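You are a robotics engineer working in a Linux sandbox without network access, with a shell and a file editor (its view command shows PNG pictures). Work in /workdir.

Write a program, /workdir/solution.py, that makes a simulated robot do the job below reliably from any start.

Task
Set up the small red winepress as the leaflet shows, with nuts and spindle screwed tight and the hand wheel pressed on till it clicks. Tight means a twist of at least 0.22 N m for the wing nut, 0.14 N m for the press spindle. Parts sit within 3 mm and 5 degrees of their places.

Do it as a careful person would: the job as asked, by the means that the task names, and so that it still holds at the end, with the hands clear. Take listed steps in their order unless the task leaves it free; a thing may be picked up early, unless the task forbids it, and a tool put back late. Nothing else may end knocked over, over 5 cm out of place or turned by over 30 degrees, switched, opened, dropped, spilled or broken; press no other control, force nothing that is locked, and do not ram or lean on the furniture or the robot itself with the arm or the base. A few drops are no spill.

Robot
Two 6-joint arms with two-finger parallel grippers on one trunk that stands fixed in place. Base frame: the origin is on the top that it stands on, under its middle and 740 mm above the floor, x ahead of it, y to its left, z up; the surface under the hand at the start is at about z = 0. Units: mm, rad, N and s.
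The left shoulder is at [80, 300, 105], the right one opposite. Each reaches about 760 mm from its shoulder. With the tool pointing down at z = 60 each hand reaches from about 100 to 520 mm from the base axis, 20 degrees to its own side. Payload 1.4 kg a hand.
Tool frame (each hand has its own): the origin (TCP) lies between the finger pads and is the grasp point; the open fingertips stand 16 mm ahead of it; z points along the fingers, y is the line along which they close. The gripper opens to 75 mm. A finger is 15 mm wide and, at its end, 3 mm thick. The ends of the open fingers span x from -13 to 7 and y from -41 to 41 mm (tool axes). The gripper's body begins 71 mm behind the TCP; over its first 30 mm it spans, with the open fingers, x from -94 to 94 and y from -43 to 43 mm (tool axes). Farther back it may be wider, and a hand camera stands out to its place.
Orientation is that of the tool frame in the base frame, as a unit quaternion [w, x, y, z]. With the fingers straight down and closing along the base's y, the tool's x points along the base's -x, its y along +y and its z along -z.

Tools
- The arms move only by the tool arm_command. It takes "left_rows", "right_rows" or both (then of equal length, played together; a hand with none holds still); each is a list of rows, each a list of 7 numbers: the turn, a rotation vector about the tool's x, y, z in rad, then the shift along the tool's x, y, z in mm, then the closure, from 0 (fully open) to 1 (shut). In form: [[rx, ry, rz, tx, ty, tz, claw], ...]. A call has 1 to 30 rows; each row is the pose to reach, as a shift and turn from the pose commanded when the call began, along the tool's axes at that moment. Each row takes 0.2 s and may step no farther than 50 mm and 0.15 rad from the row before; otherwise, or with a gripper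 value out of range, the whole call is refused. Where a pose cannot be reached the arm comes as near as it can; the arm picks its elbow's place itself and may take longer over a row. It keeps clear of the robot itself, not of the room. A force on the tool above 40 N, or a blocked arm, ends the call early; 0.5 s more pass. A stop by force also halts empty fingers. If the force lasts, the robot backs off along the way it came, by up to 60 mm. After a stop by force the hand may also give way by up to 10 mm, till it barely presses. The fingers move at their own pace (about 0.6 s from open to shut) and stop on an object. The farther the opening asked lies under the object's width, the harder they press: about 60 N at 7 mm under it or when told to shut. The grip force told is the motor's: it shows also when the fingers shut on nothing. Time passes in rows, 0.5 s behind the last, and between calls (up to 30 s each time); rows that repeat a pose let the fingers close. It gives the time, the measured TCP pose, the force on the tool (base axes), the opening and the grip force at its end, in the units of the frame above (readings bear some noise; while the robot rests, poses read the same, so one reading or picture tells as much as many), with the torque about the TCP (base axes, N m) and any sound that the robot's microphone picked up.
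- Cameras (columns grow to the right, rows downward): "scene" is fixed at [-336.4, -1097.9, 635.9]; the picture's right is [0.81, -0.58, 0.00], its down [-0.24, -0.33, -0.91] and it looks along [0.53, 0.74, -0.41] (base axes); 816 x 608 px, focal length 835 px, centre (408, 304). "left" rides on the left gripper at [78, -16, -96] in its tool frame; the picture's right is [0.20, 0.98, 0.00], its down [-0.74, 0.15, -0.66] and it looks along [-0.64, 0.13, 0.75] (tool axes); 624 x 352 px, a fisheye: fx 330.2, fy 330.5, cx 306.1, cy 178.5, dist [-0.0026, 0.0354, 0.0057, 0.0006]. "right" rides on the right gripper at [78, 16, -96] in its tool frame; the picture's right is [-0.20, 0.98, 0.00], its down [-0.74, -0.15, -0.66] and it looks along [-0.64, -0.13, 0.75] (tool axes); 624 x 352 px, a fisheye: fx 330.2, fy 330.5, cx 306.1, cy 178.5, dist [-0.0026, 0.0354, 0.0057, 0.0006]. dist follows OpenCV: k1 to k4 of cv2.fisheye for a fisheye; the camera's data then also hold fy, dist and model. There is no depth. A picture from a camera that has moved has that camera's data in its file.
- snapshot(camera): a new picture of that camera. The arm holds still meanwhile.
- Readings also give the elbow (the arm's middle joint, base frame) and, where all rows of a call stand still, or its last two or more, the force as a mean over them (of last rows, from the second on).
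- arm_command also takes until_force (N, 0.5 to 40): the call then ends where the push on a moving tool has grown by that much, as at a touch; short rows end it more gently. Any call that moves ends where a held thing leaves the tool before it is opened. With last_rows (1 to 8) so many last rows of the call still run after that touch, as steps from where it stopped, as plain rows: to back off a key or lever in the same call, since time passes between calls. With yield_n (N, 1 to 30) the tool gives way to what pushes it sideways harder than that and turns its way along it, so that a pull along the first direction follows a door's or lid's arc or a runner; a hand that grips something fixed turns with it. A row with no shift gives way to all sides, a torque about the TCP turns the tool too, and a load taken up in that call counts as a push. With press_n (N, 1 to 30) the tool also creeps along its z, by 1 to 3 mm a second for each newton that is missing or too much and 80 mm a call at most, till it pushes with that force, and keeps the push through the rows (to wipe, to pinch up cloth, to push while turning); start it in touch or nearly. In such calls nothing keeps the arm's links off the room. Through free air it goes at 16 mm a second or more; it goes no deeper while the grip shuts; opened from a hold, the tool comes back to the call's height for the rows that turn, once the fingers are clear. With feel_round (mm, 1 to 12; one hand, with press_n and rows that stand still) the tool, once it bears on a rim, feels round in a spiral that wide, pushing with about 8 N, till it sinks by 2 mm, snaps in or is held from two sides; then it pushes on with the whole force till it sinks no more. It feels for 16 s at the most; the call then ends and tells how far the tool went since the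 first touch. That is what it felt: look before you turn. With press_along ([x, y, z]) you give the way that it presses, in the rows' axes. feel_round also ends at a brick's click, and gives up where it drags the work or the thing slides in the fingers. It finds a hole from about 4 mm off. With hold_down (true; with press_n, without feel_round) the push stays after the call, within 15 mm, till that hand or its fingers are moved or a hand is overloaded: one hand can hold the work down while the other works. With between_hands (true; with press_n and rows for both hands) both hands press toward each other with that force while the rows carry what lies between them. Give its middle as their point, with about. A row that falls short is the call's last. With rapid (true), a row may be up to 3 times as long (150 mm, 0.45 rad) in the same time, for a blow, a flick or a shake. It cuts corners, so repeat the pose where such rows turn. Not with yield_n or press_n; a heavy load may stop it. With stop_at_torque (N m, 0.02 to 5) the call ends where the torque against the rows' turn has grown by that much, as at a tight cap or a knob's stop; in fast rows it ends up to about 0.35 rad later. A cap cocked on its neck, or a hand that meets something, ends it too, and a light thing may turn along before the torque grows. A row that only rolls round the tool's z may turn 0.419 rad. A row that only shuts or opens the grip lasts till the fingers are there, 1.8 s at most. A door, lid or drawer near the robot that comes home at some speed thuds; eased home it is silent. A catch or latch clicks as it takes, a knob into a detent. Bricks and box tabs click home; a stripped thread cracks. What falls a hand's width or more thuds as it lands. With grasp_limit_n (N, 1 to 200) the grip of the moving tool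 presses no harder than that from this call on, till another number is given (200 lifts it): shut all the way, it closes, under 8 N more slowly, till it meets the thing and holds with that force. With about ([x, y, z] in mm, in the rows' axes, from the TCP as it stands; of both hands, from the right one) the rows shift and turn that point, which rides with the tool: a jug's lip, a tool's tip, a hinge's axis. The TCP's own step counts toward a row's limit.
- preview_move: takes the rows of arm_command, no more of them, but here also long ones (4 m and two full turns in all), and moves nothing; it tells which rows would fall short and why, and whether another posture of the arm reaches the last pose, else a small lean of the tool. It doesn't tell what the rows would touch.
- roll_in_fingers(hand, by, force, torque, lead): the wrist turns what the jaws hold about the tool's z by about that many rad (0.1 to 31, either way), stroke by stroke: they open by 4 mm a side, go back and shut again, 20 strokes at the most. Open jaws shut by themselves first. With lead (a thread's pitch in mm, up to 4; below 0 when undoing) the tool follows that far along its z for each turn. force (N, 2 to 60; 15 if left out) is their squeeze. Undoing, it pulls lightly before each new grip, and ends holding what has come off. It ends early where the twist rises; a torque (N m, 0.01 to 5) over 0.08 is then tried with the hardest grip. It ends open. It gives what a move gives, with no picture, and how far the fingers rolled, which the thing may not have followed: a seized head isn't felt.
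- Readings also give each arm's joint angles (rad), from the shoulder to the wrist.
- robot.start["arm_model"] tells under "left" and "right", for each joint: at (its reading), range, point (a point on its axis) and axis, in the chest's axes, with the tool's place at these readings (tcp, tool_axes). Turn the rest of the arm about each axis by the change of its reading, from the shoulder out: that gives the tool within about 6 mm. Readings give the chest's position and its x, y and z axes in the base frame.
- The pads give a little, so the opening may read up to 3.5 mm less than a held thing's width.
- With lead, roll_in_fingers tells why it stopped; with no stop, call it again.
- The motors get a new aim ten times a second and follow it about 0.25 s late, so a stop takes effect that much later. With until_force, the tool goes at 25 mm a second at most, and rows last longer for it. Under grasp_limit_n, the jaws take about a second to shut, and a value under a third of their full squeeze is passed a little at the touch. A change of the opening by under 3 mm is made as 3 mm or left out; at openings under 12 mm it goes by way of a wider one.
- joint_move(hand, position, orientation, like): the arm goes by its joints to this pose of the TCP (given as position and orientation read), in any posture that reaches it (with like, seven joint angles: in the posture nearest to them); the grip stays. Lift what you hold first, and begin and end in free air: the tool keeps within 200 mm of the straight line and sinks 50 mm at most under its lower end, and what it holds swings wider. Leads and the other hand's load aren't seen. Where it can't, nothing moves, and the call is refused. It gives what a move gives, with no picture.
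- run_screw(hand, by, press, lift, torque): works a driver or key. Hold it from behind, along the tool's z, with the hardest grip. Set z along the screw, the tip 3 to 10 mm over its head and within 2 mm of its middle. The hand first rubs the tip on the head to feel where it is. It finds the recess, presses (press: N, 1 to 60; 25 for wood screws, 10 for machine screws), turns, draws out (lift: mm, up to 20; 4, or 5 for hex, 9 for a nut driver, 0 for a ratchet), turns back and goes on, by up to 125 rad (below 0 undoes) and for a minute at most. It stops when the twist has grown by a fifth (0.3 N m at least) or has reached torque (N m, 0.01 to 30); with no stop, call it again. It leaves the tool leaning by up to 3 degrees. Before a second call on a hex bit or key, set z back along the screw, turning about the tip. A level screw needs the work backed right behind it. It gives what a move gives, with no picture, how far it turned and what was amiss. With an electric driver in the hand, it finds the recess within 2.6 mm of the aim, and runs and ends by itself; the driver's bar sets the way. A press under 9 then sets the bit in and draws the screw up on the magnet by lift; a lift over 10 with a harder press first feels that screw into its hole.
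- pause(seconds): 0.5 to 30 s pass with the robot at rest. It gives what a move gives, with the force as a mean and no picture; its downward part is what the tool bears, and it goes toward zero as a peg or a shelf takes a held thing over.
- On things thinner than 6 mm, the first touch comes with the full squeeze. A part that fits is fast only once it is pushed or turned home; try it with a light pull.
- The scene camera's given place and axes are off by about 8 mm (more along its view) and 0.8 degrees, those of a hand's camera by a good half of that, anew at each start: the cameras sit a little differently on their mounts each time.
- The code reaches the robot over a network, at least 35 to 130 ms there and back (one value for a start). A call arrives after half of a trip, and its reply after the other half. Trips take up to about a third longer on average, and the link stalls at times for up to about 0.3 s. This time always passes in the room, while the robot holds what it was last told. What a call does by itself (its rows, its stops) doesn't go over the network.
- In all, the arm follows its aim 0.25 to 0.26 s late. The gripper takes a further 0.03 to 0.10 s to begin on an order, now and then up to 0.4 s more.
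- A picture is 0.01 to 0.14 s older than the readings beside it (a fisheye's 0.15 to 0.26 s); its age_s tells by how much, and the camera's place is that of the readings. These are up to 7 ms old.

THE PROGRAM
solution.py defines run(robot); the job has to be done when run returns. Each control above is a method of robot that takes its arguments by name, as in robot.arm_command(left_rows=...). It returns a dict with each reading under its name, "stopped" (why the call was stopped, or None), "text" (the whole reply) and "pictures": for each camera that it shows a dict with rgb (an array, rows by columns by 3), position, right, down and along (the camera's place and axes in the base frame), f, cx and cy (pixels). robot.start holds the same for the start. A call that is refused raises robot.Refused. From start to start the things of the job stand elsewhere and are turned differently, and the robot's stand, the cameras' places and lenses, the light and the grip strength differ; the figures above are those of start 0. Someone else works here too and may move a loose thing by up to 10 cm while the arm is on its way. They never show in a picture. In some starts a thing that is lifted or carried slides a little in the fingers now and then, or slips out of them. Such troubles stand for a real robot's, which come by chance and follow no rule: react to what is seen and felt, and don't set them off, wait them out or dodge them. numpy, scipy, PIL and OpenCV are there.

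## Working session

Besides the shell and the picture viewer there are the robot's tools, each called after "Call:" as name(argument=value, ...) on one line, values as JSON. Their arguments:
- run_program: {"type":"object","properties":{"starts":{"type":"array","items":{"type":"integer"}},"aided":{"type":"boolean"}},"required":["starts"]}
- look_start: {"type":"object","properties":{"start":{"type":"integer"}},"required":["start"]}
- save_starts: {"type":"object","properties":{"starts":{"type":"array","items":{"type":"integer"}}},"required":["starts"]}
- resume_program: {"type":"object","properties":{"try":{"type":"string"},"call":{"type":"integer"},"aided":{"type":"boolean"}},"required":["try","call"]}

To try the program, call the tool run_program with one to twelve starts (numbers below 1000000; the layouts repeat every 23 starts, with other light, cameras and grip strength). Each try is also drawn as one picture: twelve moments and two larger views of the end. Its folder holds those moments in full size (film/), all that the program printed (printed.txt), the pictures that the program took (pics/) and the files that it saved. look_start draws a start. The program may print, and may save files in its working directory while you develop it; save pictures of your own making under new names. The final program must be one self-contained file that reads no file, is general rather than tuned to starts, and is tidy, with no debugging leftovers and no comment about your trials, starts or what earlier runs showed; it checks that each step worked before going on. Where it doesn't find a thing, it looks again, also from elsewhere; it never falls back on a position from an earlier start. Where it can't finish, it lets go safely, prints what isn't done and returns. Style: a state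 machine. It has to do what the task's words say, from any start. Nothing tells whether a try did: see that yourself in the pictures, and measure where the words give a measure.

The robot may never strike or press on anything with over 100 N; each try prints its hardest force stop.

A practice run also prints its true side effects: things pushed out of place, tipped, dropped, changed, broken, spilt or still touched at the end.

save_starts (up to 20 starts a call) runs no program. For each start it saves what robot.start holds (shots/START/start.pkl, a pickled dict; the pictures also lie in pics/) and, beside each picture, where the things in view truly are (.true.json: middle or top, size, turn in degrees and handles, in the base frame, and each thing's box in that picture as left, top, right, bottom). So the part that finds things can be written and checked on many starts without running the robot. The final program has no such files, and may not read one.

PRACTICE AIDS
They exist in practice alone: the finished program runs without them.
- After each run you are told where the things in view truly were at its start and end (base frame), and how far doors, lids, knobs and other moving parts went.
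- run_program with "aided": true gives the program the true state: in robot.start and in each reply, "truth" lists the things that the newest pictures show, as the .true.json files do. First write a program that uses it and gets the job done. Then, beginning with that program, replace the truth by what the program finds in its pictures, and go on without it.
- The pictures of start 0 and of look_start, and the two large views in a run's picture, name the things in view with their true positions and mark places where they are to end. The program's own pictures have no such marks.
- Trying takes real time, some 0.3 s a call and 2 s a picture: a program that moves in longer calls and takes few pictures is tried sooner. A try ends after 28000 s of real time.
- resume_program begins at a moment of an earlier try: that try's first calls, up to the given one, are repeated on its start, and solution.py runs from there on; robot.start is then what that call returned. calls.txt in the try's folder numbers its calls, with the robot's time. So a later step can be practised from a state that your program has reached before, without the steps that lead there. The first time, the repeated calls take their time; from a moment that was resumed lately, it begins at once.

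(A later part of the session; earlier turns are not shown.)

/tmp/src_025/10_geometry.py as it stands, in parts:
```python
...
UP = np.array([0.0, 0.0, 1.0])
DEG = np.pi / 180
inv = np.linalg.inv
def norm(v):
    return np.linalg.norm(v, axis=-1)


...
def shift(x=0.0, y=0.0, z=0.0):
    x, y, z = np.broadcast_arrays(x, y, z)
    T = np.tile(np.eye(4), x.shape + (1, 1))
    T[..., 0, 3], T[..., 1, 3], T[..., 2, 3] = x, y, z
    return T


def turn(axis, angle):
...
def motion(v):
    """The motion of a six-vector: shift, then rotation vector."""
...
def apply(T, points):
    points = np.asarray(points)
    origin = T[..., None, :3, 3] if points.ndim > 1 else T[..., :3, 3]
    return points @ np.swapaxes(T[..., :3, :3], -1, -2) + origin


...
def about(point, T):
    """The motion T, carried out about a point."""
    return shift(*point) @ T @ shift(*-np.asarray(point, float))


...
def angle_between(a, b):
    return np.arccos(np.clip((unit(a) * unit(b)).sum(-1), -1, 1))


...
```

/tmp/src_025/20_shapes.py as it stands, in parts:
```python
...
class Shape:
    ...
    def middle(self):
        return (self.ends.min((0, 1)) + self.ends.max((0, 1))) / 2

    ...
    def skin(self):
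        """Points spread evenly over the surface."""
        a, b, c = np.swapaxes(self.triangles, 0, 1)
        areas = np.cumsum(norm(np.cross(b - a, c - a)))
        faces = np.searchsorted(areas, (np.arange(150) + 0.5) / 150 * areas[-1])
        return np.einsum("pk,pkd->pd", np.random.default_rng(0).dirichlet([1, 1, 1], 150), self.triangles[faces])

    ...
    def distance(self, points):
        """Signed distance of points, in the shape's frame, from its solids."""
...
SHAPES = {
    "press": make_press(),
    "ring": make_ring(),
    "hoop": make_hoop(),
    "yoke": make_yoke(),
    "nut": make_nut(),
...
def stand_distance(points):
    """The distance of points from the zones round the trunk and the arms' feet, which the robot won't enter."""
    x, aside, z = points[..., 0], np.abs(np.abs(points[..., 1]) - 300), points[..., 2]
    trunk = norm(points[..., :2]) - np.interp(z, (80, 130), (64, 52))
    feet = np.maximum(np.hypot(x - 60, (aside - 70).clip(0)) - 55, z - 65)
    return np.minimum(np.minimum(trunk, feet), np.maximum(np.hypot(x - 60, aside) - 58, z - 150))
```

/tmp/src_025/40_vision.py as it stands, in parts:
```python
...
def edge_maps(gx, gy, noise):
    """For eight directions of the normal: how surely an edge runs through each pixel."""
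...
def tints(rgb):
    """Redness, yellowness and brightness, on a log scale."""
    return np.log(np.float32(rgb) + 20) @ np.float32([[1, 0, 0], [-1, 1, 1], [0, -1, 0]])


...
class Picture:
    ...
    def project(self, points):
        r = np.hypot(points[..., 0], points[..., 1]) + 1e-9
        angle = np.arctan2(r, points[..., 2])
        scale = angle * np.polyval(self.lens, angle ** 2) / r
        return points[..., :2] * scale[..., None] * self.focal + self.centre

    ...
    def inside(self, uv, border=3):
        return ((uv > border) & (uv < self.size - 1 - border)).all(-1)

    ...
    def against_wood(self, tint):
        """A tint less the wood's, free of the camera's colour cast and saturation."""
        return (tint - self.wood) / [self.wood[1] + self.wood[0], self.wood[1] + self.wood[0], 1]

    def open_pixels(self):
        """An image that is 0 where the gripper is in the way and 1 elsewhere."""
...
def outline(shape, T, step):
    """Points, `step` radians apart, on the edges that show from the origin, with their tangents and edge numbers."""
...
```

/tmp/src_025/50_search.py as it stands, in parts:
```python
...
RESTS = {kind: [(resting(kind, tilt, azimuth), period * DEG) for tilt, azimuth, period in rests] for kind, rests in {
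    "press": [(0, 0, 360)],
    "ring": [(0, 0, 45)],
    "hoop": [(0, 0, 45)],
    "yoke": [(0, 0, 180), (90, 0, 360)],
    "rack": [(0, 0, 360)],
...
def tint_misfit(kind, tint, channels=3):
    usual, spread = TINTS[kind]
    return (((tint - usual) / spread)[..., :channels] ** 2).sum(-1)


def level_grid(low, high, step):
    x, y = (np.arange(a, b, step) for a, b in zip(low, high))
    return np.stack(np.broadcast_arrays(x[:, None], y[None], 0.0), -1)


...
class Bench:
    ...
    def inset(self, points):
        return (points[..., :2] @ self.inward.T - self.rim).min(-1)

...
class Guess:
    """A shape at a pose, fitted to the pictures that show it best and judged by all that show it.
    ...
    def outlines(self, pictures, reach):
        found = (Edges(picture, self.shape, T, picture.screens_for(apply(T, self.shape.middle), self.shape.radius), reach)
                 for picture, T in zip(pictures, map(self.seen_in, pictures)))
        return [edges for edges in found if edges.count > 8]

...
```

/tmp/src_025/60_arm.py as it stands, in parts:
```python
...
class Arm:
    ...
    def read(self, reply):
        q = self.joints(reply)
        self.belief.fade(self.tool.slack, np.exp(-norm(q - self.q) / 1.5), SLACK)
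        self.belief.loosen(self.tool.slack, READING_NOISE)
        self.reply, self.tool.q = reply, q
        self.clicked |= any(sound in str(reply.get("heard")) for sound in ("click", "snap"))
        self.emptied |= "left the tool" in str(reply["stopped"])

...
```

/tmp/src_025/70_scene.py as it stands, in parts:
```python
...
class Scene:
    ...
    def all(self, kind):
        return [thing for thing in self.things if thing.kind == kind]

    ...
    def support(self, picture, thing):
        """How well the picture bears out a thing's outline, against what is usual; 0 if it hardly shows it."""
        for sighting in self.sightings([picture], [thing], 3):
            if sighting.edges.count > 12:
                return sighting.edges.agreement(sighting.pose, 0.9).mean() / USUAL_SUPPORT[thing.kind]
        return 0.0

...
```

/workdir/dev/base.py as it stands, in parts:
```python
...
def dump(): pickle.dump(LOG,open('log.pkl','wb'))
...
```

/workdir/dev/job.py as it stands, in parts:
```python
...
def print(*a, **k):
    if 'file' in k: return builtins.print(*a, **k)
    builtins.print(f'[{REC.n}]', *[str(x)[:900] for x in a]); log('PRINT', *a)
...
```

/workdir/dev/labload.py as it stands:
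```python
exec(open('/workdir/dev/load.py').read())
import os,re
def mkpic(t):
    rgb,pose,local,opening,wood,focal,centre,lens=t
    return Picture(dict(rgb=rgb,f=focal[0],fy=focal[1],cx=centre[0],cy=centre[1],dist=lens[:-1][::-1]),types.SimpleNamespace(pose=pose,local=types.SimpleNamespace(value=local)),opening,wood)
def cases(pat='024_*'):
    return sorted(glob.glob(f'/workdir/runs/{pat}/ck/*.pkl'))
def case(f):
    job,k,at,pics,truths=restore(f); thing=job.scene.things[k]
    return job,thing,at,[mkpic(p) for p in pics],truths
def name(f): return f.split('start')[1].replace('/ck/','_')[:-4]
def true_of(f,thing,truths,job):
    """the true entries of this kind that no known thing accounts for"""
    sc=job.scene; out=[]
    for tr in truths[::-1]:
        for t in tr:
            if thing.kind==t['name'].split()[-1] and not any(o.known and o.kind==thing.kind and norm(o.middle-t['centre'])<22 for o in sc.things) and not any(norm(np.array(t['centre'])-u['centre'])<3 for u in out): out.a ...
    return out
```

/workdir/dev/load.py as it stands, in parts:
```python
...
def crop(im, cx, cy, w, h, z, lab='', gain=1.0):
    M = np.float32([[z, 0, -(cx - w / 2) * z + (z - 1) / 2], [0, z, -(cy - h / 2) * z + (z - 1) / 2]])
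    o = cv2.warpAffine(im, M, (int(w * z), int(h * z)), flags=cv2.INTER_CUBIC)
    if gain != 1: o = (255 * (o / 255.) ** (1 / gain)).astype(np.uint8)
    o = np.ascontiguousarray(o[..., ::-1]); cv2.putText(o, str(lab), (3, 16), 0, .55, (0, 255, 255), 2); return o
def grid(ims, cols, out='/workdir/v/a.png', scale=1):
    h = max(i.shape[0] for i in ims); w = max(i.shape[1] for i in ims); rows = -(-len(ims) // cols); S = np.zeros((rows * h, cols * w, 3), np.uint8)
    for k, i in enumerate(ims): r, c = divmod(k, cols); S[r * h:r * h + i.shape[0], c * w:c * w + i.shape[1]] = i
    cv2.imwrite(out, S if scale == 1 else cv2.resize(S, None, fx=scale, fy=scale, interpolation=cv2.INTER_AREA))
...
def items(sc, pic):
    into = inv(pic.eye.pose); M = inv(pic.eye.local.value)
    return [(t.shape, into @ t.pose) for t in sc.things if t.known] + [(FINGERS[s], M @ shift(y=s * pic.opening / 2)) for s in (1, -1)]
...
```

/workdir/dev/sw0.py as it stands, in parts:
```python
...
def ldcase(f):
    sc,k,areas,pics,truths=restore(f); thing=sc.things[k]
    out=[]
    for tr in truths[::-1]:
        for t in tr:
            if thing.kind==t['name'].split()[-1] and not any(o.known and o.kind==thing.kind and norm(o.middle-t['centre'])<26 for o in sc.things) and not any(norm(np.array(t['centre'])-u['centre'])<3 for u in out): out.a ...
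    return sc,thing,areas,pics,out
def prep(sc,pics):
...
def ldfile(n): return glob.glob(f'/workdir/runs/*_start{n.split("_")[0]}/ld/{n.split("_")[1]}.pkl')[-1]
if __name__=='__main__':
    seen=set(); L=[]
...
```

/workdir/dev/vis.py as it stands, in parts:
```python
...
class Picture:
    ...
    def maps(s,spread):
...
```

```bash
cd /workdir; cat > dev/sw1.py <<'EOF'
exec(open('/workdir/dev/sw0.py').read().split("if __name__")[0])
def covered(p,triangles):
    mask = np.zeros(p.rgb.shape[:2], np.float32)
    corners = triangles[(triangles[..., 2] > 1).all(1)]
    along = np.linspace(0, 1, 6)[:, None]
    rims = corners[:, :, None] * (1 - along) + np.roll(corners, -1, 1)[:, :, None] * along
    for rim in np.int32(np.rint(p.project(rims))).reshape(len(corners), 18, 2):
        cv2.fillPoly(mask, [rim], 1)
    return mask
def fproject(p,pts):
    x,y,z=pts[...,0],pts[...,1],pts[...,2]
    r=np.sqrt(x*x+y*y)+np.float32(1e-6); a=np.arctan2(r,z); s=a*np.polyval(np.float32(p.lens),a*a)/r
    return x*s*np.float32(p.focal[0])+np.float32(p.centre[0]), y*s*np.float32(p.focal[1])+np.float32(p.centre[1])
SIGHTS=(lambda k: np.c_[np.sqrt(1-(1-2*k/300)**2)*np.cos(2.39996*k),np.sqrt(1-(1-2*k/300)**2)*np.sin(2.39996*k),1-2*k/300])(np.arange(300)+0.5)
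@functools.cache
def dashes(kind):
    shape=SHAPES[kind]; out=[]
    for s in SIGHTS:
        T=shift(*-shape.middle-250*s)
        pts,tan,_=outline(shape,T,1.5/250)
        c=np.linspace(0,len(pts)-1,32).astype(int)
        out.append(np.r_[pts[c]-tan[c],pts[c]+tan[c],shape.skin[::10]])
    return np.float32(out)
class P: 
    W=1.0; KNOWN=0.4; N=4000; ISL=14; SIZES=(11,7,3); KEEP=48; NEG=1.0
class Swarm:
    def __init__(s,kind,pictures):
        s.kind,s.shape,s.pictures=kind,SHAPES[kind],pictures; s.maps=[]
        for p in pictures:
            free=p.open_pixels()
            like=np.exp(-tint_misfit(kind,p.against_wood(tints(cv2.GaussianBlur(p.rgb,(0,0),1))),2)/4)
            wood=np.exp(-(p.against_wood(tints(cv2.GaussianBlur(p.rgb,(0,0),1)))[...,:2]**2/np.array([.05,.08])**2).sum(-1)/4)
            paint=np.float32((like-wood)/(like+wood+0.1)); paint-=0.3*(1-like)*(1-wood)
            known=covered(p,np.concatenate([t for _,_,t in p.screens]))
            paint=np.where(known>0,P.KNOWN*paint.clip(0),np.where(paint<0,P.NEG*paint,paint))*free*cv2.dilate(p.unblotted,np.ones((7,7)))
            E=[e*free for e in edge_maps(p.gx,p.gy,p.noise)]
            lv=[]
            for size in P.SIZES:
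                sp=[cv2.GaussianBlur(cv2.dilate(cv2.GaussianBlur(e,(0,0),.8),np.ones((size//2+1,)*2)),(0,0),size/4) for e in E]
                lv.append(np.float32([(e-cv2.blur(e,(41,41)))*free for e in sp]))
            s.maps.append((np.float32(cv2.GaussianBlur(np.float32(paint),(0,0),1.5)),lv))
    def pix(s,p,u,v): return v.clip(0,p.size[1]-1).astype(int),u.clip(0,p.size[0]-1).astype(int)
    def paint(s,points):
        tot=0
        for p,(paint,_) in zip(s.pictures,s.maps):
            u,v=fproject(p,np.float32(apply(inv(p.eye.pose),points))); tot=tot+paint[s.pix(p,u+.5,v+.5)]
        return tot
    def score(s,poses,level,parts=False):
        a,b=np.zeros(len(poses)),np.zeros(len(poses))
        for p,(paint,edges) in zip(s.pictures,s.maps):
            T=np.float32(inv(p.eye.pose)@poses)
            eye=-(T[:,None,:3,3]@T[:,:3,:3])[:,0]-np.float32(s.shape.middle)
            u,v=fproject(p,apply(T,dashes(s.kind)[(eye@np.float32(SIGHTS.T)).argmax(1)]))
            k=np.rint(np.arctan2(v[:,32:64]-v[:,:32],u[:,32:64]-u[:,:32])*(8/np.pi)+4).astype(int)&7
            a+=edges[level][(k,*s.pix(p,u[:,:32]+.5,v[:,:32]+.5))].mean(1)
            b+=paint[s.pix(p,u[:,64:]+.5,v[:,64:]+.5)].mean(1)
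        return (a,b) if parts else a+P.W*(0.35,0.25,0.15)[level]*b
def hunt(sc,thing,pictures,area,verbose=False):
    rnd=np.random.default_rng(0); kind=thing.kind; shape=thing.shape
    sw=Swarm(kind,pictures)
    cells=(level_grid(*area,5)[:,:,None]+np.arange(4,150,5)[:,None]*UP)
    sc0=sw.paint(cells.reshape(-1,3)); cells=cells.reshape(-1,3)
    ok=(sc0>0.3); cells,sc0=cells[ok],sc0[ok]
    d=sc.distance(cells,2*shape.radius); ok=(d>1)&(np.minimum(d,cells[:,2])<2*shape.radius-1)&(sc.bench.inset(cells)>-40)&(stand_distance(cells)>3)
    cells,sc0=cells[ok],sc0[ok]-cells[ok,2]/300
    isl=[]; left=sc0.copy()
    while len(isl)<P.ISL and len(left) and left.max()>0.1:
        k=left.argmax(); dist=norm(cells-cells[k]); near=(dist<30)&(sc0>0.6*left[k]); left[dist<30]=0
        seeds=rnd.choice(cells[near],P.N)
        R=motion(np.c_[np.zeros((P.N,3)),Rotation.random(P.N,random_state=rnd).as_rotvec()])
        rests=np.array([r for r,_ in RESTS[kind]]); h=P.N//2
        R[:h]=turn(2,rnd.uniform(0,7,h))@motion(rnd.normal(0,[0,0,0,.15,.15,0],(h,6)))@rests[rnd.integers(len(rests),size=h)]
        poses=R@shift(*-rnd.choice(shape.skin,P.N).T); poses[:,:3,3]+=seeds-R[:,:3,3]
        poses=floor(shape,poses); s=sw.score(poses,0); isl.append(poses[np.argsort(-s)[:P.KEEP]])
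    if not isl: return []
    poses=np.concatenate(isl); home=np.repeat(np.arange(len(isl)),P.KEEP)
    for level,step,keep in ((0,5,P.KEEP),(0,4,P.KEEP//2),(1,3,P.KEEP//2),(1,2.5,P.KEEP//4),(1,2,P.KEEP//4),(2,1.5,6),(2,1,4),(2,.7,2)):
        n=24
        mv=rnd.normal(0,step,(len(poses),n,6))*(rnd.random((len(poses),n,6))<.6)/np.r_[1,1,1,arms(kind)]; mv[:,0]=0
        tr=floor(shape,(poses[:,None]@about(shape.middle,motion(mv))).reshape(-1,4,4))
        s=sw.score(tr,level).reshape(-1,n); b=s.argmax(1); poses=tr.reshape(-1,n,4,4)[np.arange(len(b)),b]; s=s.max(1)
        gaps=np.sort(np.minimum(sc.distance(apply(poses,shape.skin[::3]),30),apply(poses,shape.skin[::3])[...,2]),1)
        s=s-0.03*(-gaps-2).clip(0).mean(1)*10-0.01*(gaps[:,0]-4).clip(0)
        o=np.argsort(-s.reshape(len(isl),-1),1)[:,:keep]+np.arange(len(isl))[:,None]*(len(s)//len(isl)); poses,s=poses[o.ravel()],s[o.ravel()]
    o=np.argsort(-s); return [(s[k],poses[k]) for k in o]
@functools.cache
def arms(kind):
    p=SHAPES[kind].skin-SHAPES[kind].middle; return 1.3*np.sqrt((p**2).sum(1).mean()-(p**2).mean(0))
def floor(shape,poses):
    poses[:,2,3]-=(poses[:,2,:3]@shape.skin.T+poses[:,2,3:]).min(1).clip(None,0); return poses
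def tilt(pose): return angle_between(pose[:3,2],UP)/DEG
if __name__=='__main__':
  names=[a for a in sys.argv[1:] if '=' not in a and '_' in a]; kinds=[a for a in sys.argv[1:] if a in SHAPES]
  for a in sys.argv[1:]:
    if '=' in a: setattr(P,a.split('=')[0],eval(a.split('=')[1]))
  for n in names or open('/workdir/v/cases.txt').read().split():
    sc,thing,areas,pics,tr=ldcase(ldfile(n))
    if kinds and thing.kind not in kinds: continue
    pics=prep(sc,pics); t0=time.time()
    H=hunt(sc,thing,pics,areas[0]); t1=time.time()
    G=[]
    for s,pose in H[:14]:
        g=Guess(thing.kind,thing.shape,pose,pics,True); g.s=s; G.append(g)
    G.sort(key=lambda g:-g.quality); L=[]
    for g in G:
        if all(norm(g.middle-l.middle)>30 for l in L): L.append(g)
    def mark(g):
        d=[norm((g.middle-t['centre'])*[.6,.6,1]) for t in tr]; k=int(np.argmin(d)) if d else 0
        return f'OK(t{tr[k]["tilt"]},z{tr[k]["centre"][2]:.0f})' if d and d[k]<15 else 'xx'
    print(n,thing.kind,f'{t1-t0:.0f}+{time.time()-t1:.0f}s',' | '.join(f'{mark(g)} s{g.s:.2f} q{g.quality:.2f} z{g.middle[2]:.0f} t{tilt(g.pose):.0f}' for g in L[:3]),flush=True)
EOF
export OMP_NUM_THREADS=1 OPENBLAS_NUM_THREADS=1; timeout 550 python3 dev/sw1.py 105_0476 107_0471 107_0631 108_0718 108_1092 110_0569 114_0455 106_0173 107_1541 110_0460 109_0826
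```

```text
105_0476 stave 1+0s OK(t80,z15) s0.72 q0.51 z15 t80 | OK(t102,z21) s0.78 q0.30 z20 t78
107_0471 stave 1+0s xx s0.32 q0.76 z20 t73 | OK(t90,z32) s0.73 q0.67 z33 t90 | xx s0.40 q0.18 z63 t31
107_0631 stave 1+0s xx s0.31 q0.34 z2 t88 | xx s0.48 q0.27 z24 t76 | xx s0.30 q0.18 z41 t38
108_0718 stave 1+0s xx s0.71 q0.66 z47 t87 | xx s0.57 q0.56 z42 t86 | xx s0.48 q0.24 z33 t52
108_1092 stave 1+0s OK(t81,z21) s0.96 q0.46 z21 t81 | xx s0.51 q0.25 z68 t22 | xx s0.42 q0.22 z45 t42
110_0569 stave 1+0s xx s0.36 q0.35 z10 t90 | OK(t110,z28) s0.77 q0.26 z28 t111 | xx s0.16 q0.13 z31 t63
114_0455 stave 1+0s xx s0.55 q0.45 z13 t90 | xx s0.52 q0.42 z15 t85 | xx s0.58 q0.39 z15 t90
106_0173 ring 1+1s OK(t9,z20) s0.92 q0.87 z21 t8
107_1541 plunger 1+1s OK(t33,z46) s1.23 q0.70 z46 t33
110_0460 stave 1+0s OK(t79,z14) s1.08 q0.47 z15 t101
109_0826 stave 1+0s OK(t80,z21) s0.76 q0.61 z21 t81
```

```bash
cd /workdir; cat > dev/sw2.py <<'EOF'
exec(open('/workdir/dev/sw1.py').read().split("if __name__")[0])
ims=[]
for n in sys.argv[1:]:
    sc,thing,areas,pics,tr=ldcase(ldfile(n)); pics=prep(sc,pics)
    H=hunt(sc,thing,pics,areas[0]); sw=Swarm(thing.kind,pics)
    g=Guess(thing.kind,thing.shape,H[0][1],pics,True); print(n,H[0][0],g.support,g.tint,g.middle,tilt(g.pose),[(t['centre'],t['tilt']) for t in tr])
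    c=np.array(tr[0]['centre'])
    row=[];row2=[]
    for p,m in zip(pics,sw.maps):
        u,v=p.project(apply(inv(p.eye.pose),c)); z=1.75; w=170
        im=crop(p.rgb,u,v,w,w,z,n,1.2)
        for e in g.outlines([p],1):
            for a,b in e.uv: cv2.circle(im,(int((a-u+w/2+.5)*z),int((b-v+w/2+.5)*z)),1,(0,255,0),-1)
        row.append(im); row2.append(crop(np.uint8(127+127*m[0].clip(-1,1))[...,None].repeat(3,2),u,v,w,w,z))
    ims+=row+row2
grid(ims,6)
EOF
export OMP_NUM_THREADS=1 OPENBLAS_NUM_THREADS=1; timeout 550 python3 dev/sw2.py 105_0476 107_0631 108_0718 110_0569 114_0455
```

```text
Traceback (most recent call last):
  File "/workdir/dev/sw2.py", line 1, in <module>
    exec(open('/workdir/dev/sw1.py').read().split("if __name__")[0])
    ~~~~^^^^^^^^^^^^^^^^^^^^^^^^^^^^^^^^^^^^^^^^^^^^^^^^^^^^^^^^^^^^
  File "<string>", line 1
    exec(open('/workdir/dev/sw0.py').read().split("
                                                  ^
SyntaxError: unterminated string literal (detected at line 1)
```

View /workdir/v/a.png

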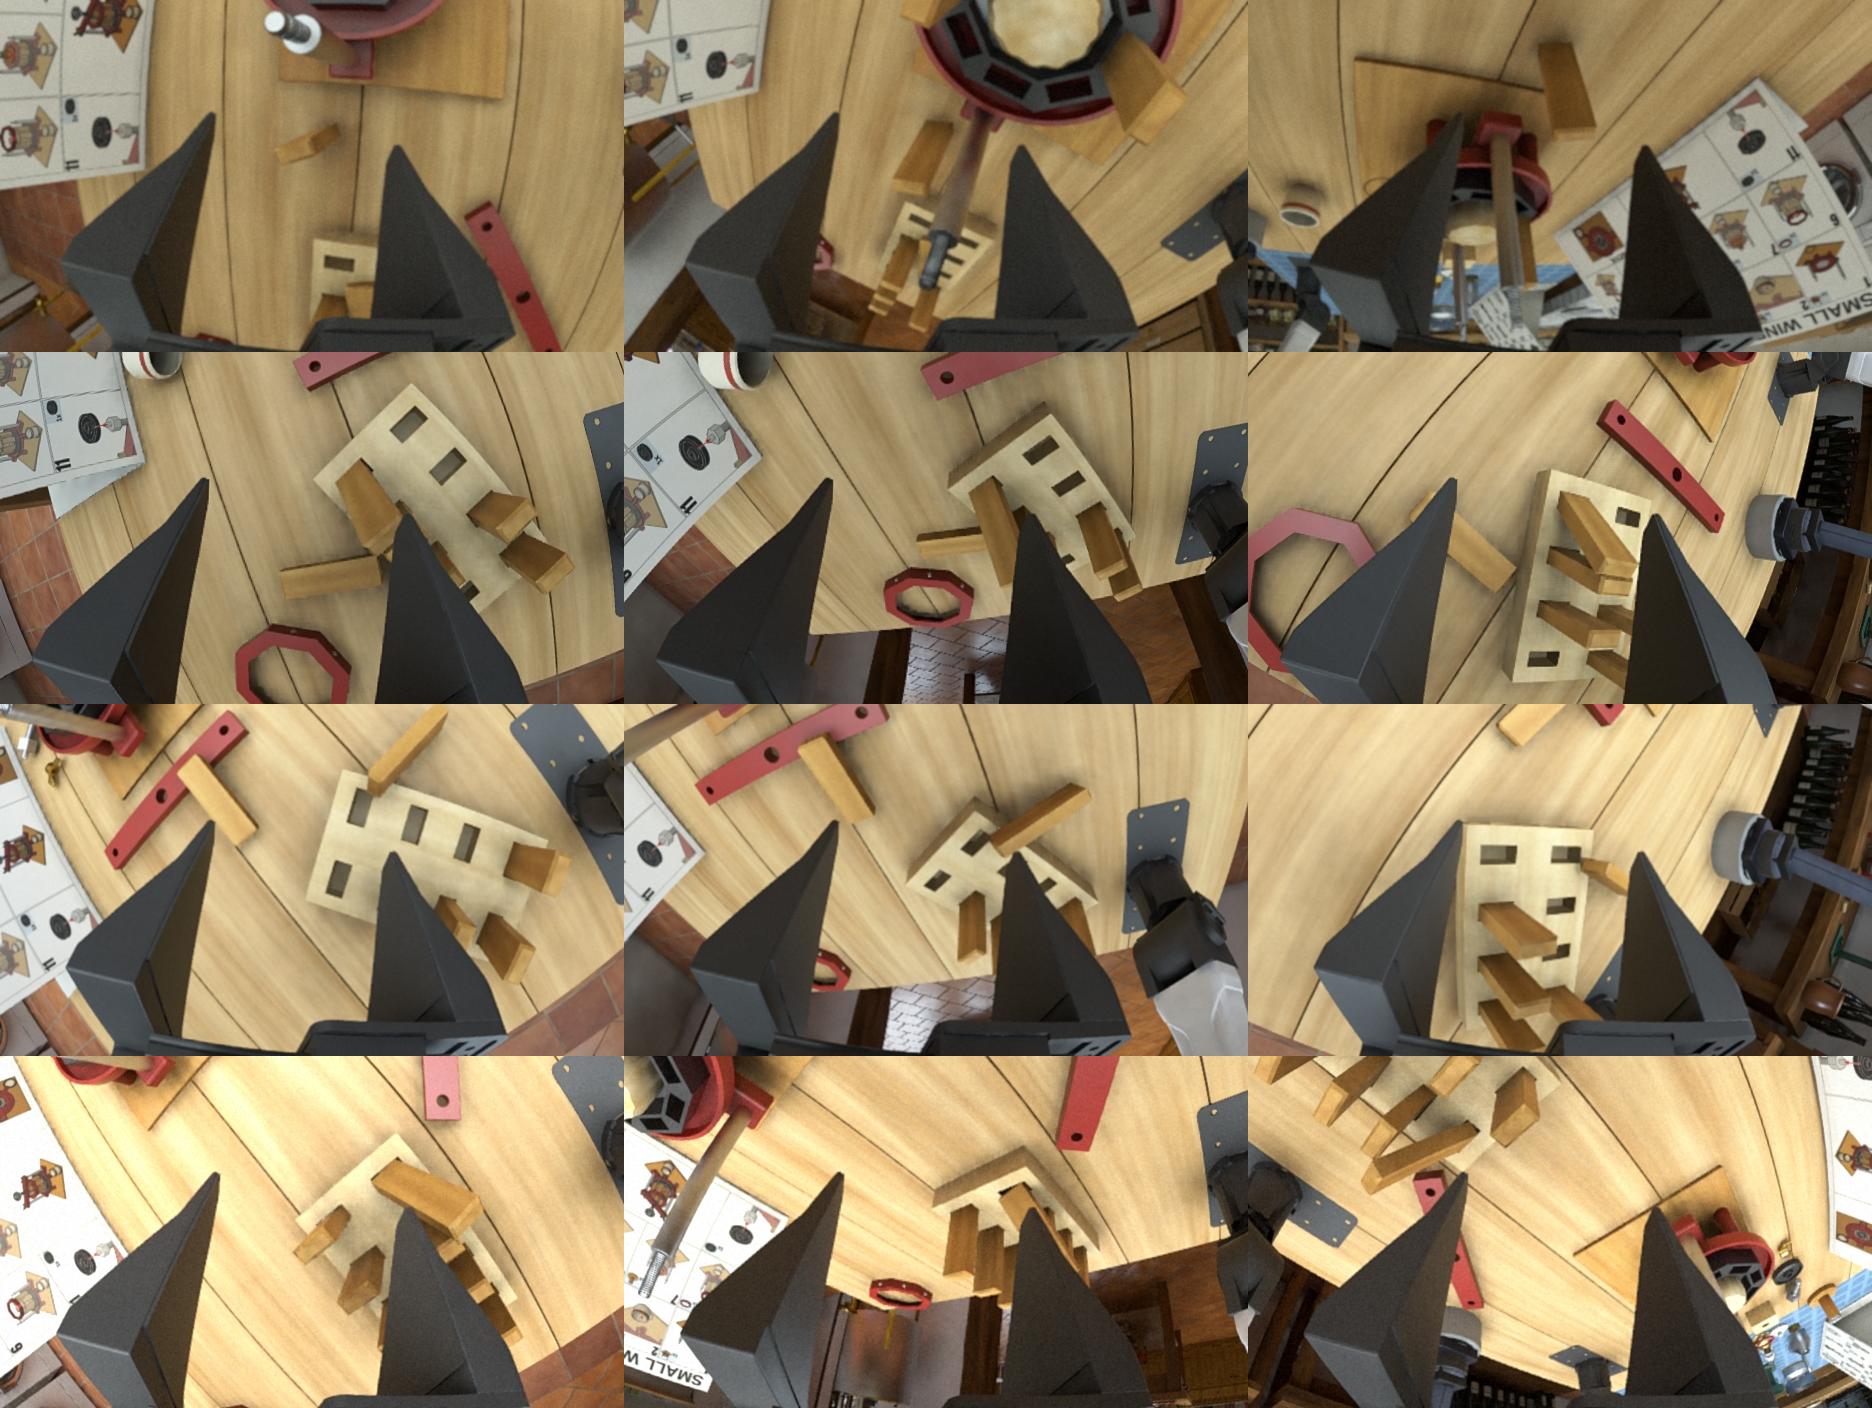

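```bash
cd /workdir; sed -i '1s/.*/exec(open("\/workdir\/dev\/sw1.py").read().rsplit("if __name__",1)[0])/' dev/sw2.py
export OMP_NUM_THREADS=1 OPENBLAS_NUM_THREADS=1; timeout 550 python3 dev/sw2.py 105_0476 107_0631 108_0718 110_0569 114_0455
```

```text
105_0476 0.8497298292815685 0.4946548414937923 [ 0.23  0.54 -0.12] [395.82 446.83  20.34] 78.5911272955503 [([402.0, 443.0, 21.0], 102), ([430.0, 525.0, 15.0], 80)]
107_0631 0.8224390032701194 0.4482068091282075 [ 0.32  0.49 -0.3 ] [384.93 388.8   43.81] 0.013867507809050696 [([379.0, 392.0, 45.0], 0)]
108_0718 0.7780324249441037 0.3678198662495774 [ 0.02  0.12 -0.12] [169.64 212.09  41.75] 47.13416621374217 [([300.0, 211.0, 60.0], 30)]
110_0569 0.7714319648337551 0.5718222761842866 [ 0.28  0.54 -0.52] [181.93 165.99  27.88] 70.36999831732795 [([181.0, 167.0, 28.0], 110)]
114_0455 0.575489217787981 0.29995044903561874 [ 0.11  0.13 -0.11] [210.89 275.38  14.97] 89.60194679567145 [([250.0, 209.0, 62.0], 36)]
```

View /workdir/v/a.png

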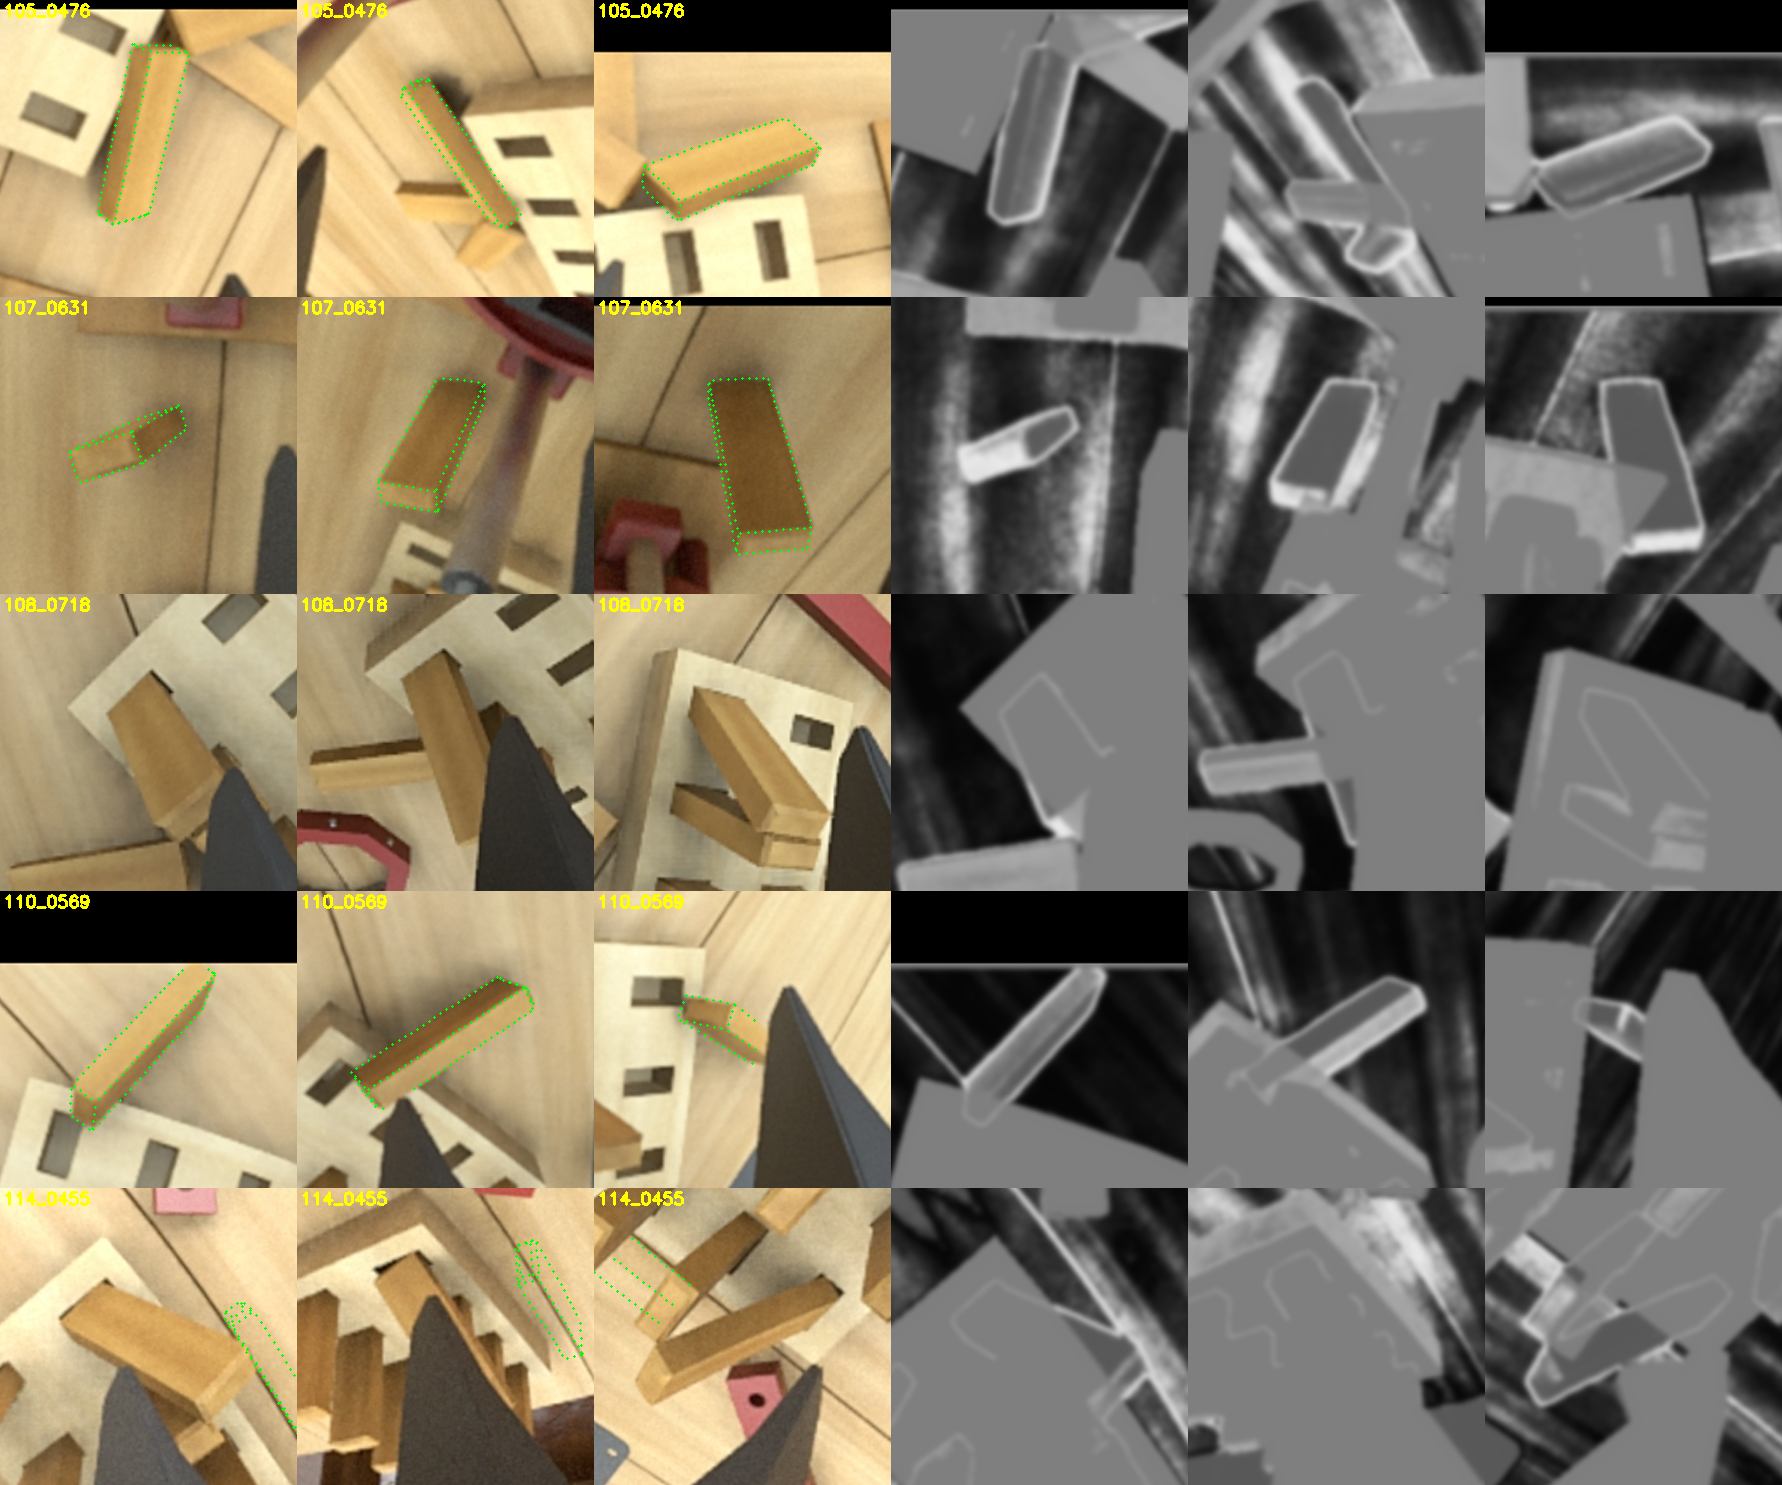

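```bash
cd /workdir; cat > dev/sw3.py <<'EOF'
exec(open("/workdir/dev/sw1.py").read().rsplit("if __name__",1)[0])
import collections
D=collections.defaultdict(list)
for n in open('v/cases.txt').read().split()[::2]:
    sc,thing,areas,pics,tr=ldcase(ldfile(n)); pics=prep(sc,pics)
    for p in pics:
        into=inv(p.eye.pose); tn=p.against_wood(tints(cv2.GaussianBlur(p.rgb,(0,0),1))); free=p.open_pixels()
        masks={t:covered(p,apply(into@t.pose,t.shape.triangles)) for t in sc.things if t.known}
        tot=sum(masks.values())
        g=apply(into,level_grid((150,-500),(560,650),12).reshape(-1,3)); g=g[norm(g)<450]; uv=p.project(g); uv=uv[p.inside(uv)].astype(int); ok=(cv2.dilate(tot,np.ones((9,9)))[uv[:,1],uv[:,0]]==0)&(free[uv[:,1],uv[:,0]]>0)
        w=tn[uv[ok,1],uv[ok,0]]
        if len(w)<20: continue
        lw=np.median(w,0); D['wood'].append(w-lw*[0,0,1]); D['woodmed'].append(lw[None])
        for t,m in masks.items():
            if norm(apply(into,t.middle))>450 or sc.support(p,t)<-1: continue
            m=m*(tot-m-(masks[t.parent] if t.parent in masks else 0)<=0)*free; m=cv2.erode(m,np.ones((3,3)))
            px=tn[m>0]
            if len(px)>20: D[t.kind].append(px[np.random.default_rng(0).integers(len(px),size=60)]-lw*[0,0,1])
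pickle.dump(dict(D),open('v/tints.pkl','wb'))
ims=[]
for k,v in D.items():
    v=np.concatenate(v); print(k,len(v),np.percentile(v,[10,25,50,75,90],axis=0).T.round(2).tolist())
    row=[]
    for a,b,lo,hi in ((0,1,(-.6,-.9),(1.2,1.1)),(2,1,(-1.5,-.9),(.7,1.1))):
        H=np.histogram2d(v[:,b],v[:,a],(100,100),((lo[1],hi[1]),(lo[0],hi[0])))[0]; im=cv2.resize(np.uint8(255*(H/H.max())**.5),(200,200),interpolation=0)[...,None].repeat(3,2).copy()
        cv2.drawMarker(im,(int(-lo[0]/(hi[0]-lo[0])*200),int(-lo[1]/2*200)),(0,0,255),0,9); cv2.putText(im,k,(3,14),0,.5,(0,255,255),1); row.append(im)
    ims.append(np.hstack(row))
grid(ims,4)
EOF
export OMP_NUM_THREADS=1 OPENBLAS_NUM_THREADS=1; timeout 550 python3 dev/sw3.py
```

```text
wood 60014 [[-0.09, -0.04, -0.01, 0.03, 0.09], [-0.09, -0.03, 0.01, 0.05, 0.11], [-0.33, -0.09, 0.0, 0.05, 0.1]]
woodmed 138 [[-0.04, -0.03, -0.01, 0.01, 0.04], [-0.01, -0.0, 0.01, 0.03, 0.04], [-0.13, -0.06, -0.02, 0.03, 0.07]]
press 4800 [[0.04, 0.13, 0.19, 0.42, 1.11], [-0.59, -0.31, 0.21, 0.34, 0.43], [-1.09, -0.71, -0.4, -0.15, -0.05]]
yoke 3960 [[0.35, 0.66, 0.9, 1.22, 1.47], [-0.61, -0.56, -0.45, -0.07, 0.09], [-1.15, -0.92, -0.7, -0.49, -0.37]]
stave 15420 [[-0.1, 0.1, 0.22, 0.32, 0.39], [-0.05, 0.21, 0.41, 0.53, 0.61], [-0.81, -0.63, -0.37, -0.1, 0.0]]
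rack 4440 [[-0.19, -0.16, -0.11, -0.02, 0.1], [-0.16, -0.13, -0.08, 0.02, 0.15], [-0.53, -0.26, 0.01, 0.15, 0.23]]
leaflet 3480 [[-0.37, -0.33, -0.27, -0.09, 0.08], [-0.62, -0.57, -0.52, -0.4, 0.01], [-0.47, -0.12, 0.11, 0.21, 0.25]]
hoop 2040 [[0.56, 0.79, 1.15, 1.36, 1.53], [-0.6, -0.51, -0.4, -0.13, -0.01], [-1.26, -1.03, -0.8, -0.68, -0.39]]
ring 1920 [[-0.36, -0.26, 0.07, 0.5, 0.84], [-0.7, -0.65, -0.6, -0.51, -0.19], [-1.79, -1.62, -1.33, -0.75, -0.47]]
beaker 300 [[-0.25, -0.22, -0.12, 0.3, 0.93], [-0.54, -0.42, -0.32, -0.11, 0.1], [-0.87, -0.6, -0.4, -0.13, 0.08]]
plunger 900 [[-0.04, 0.12, 0.17, 0.3, 0.39], [-0.19, 0.27, 0.41, 0.51, 0.62], [-0.77, -0.59, -0.29, -0.14, -0.09]]
parcel 1200 [[-0.21, -0.17, -0.11, -0.02, 0.05], [-0.25, -0.16, -0.1, 0.0, 0.08], [-0.73, -0.45, -0.08, 0.13, 0.19]]
spindle 1320 [[-0.43, -0.36, -0.26, -0.07, 0.0], [-0.7, -0.63, -0.51, -0.15, 0.04], [-0.62, -0.46, -0.2, -0.01, 0.18]]
block 2220 [[-0.22, -0.18, -0.13, 0.07, 0.11], [-0.15, -0.12, -0.07, 0.12, 0.18], [-0.59, -0.44, 0.12, 0.2, 0.24]]
wheel 1860 [[-0.46, -0.4, -0.33, -0.23, -0.11], [-0.74, -0.68, -0.59, -0.45, -0.24], [-1.24, -1.06, -0.83, -0.68, -0.57]]
nut 1860 [[-0.13, -0.05, 0.03, 0.15, 0.28], [0.33, 0.48, 0.62, 0.78, 0.93], [-0.63, -0.42, -0.14, 0.09, 0.22]]
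```

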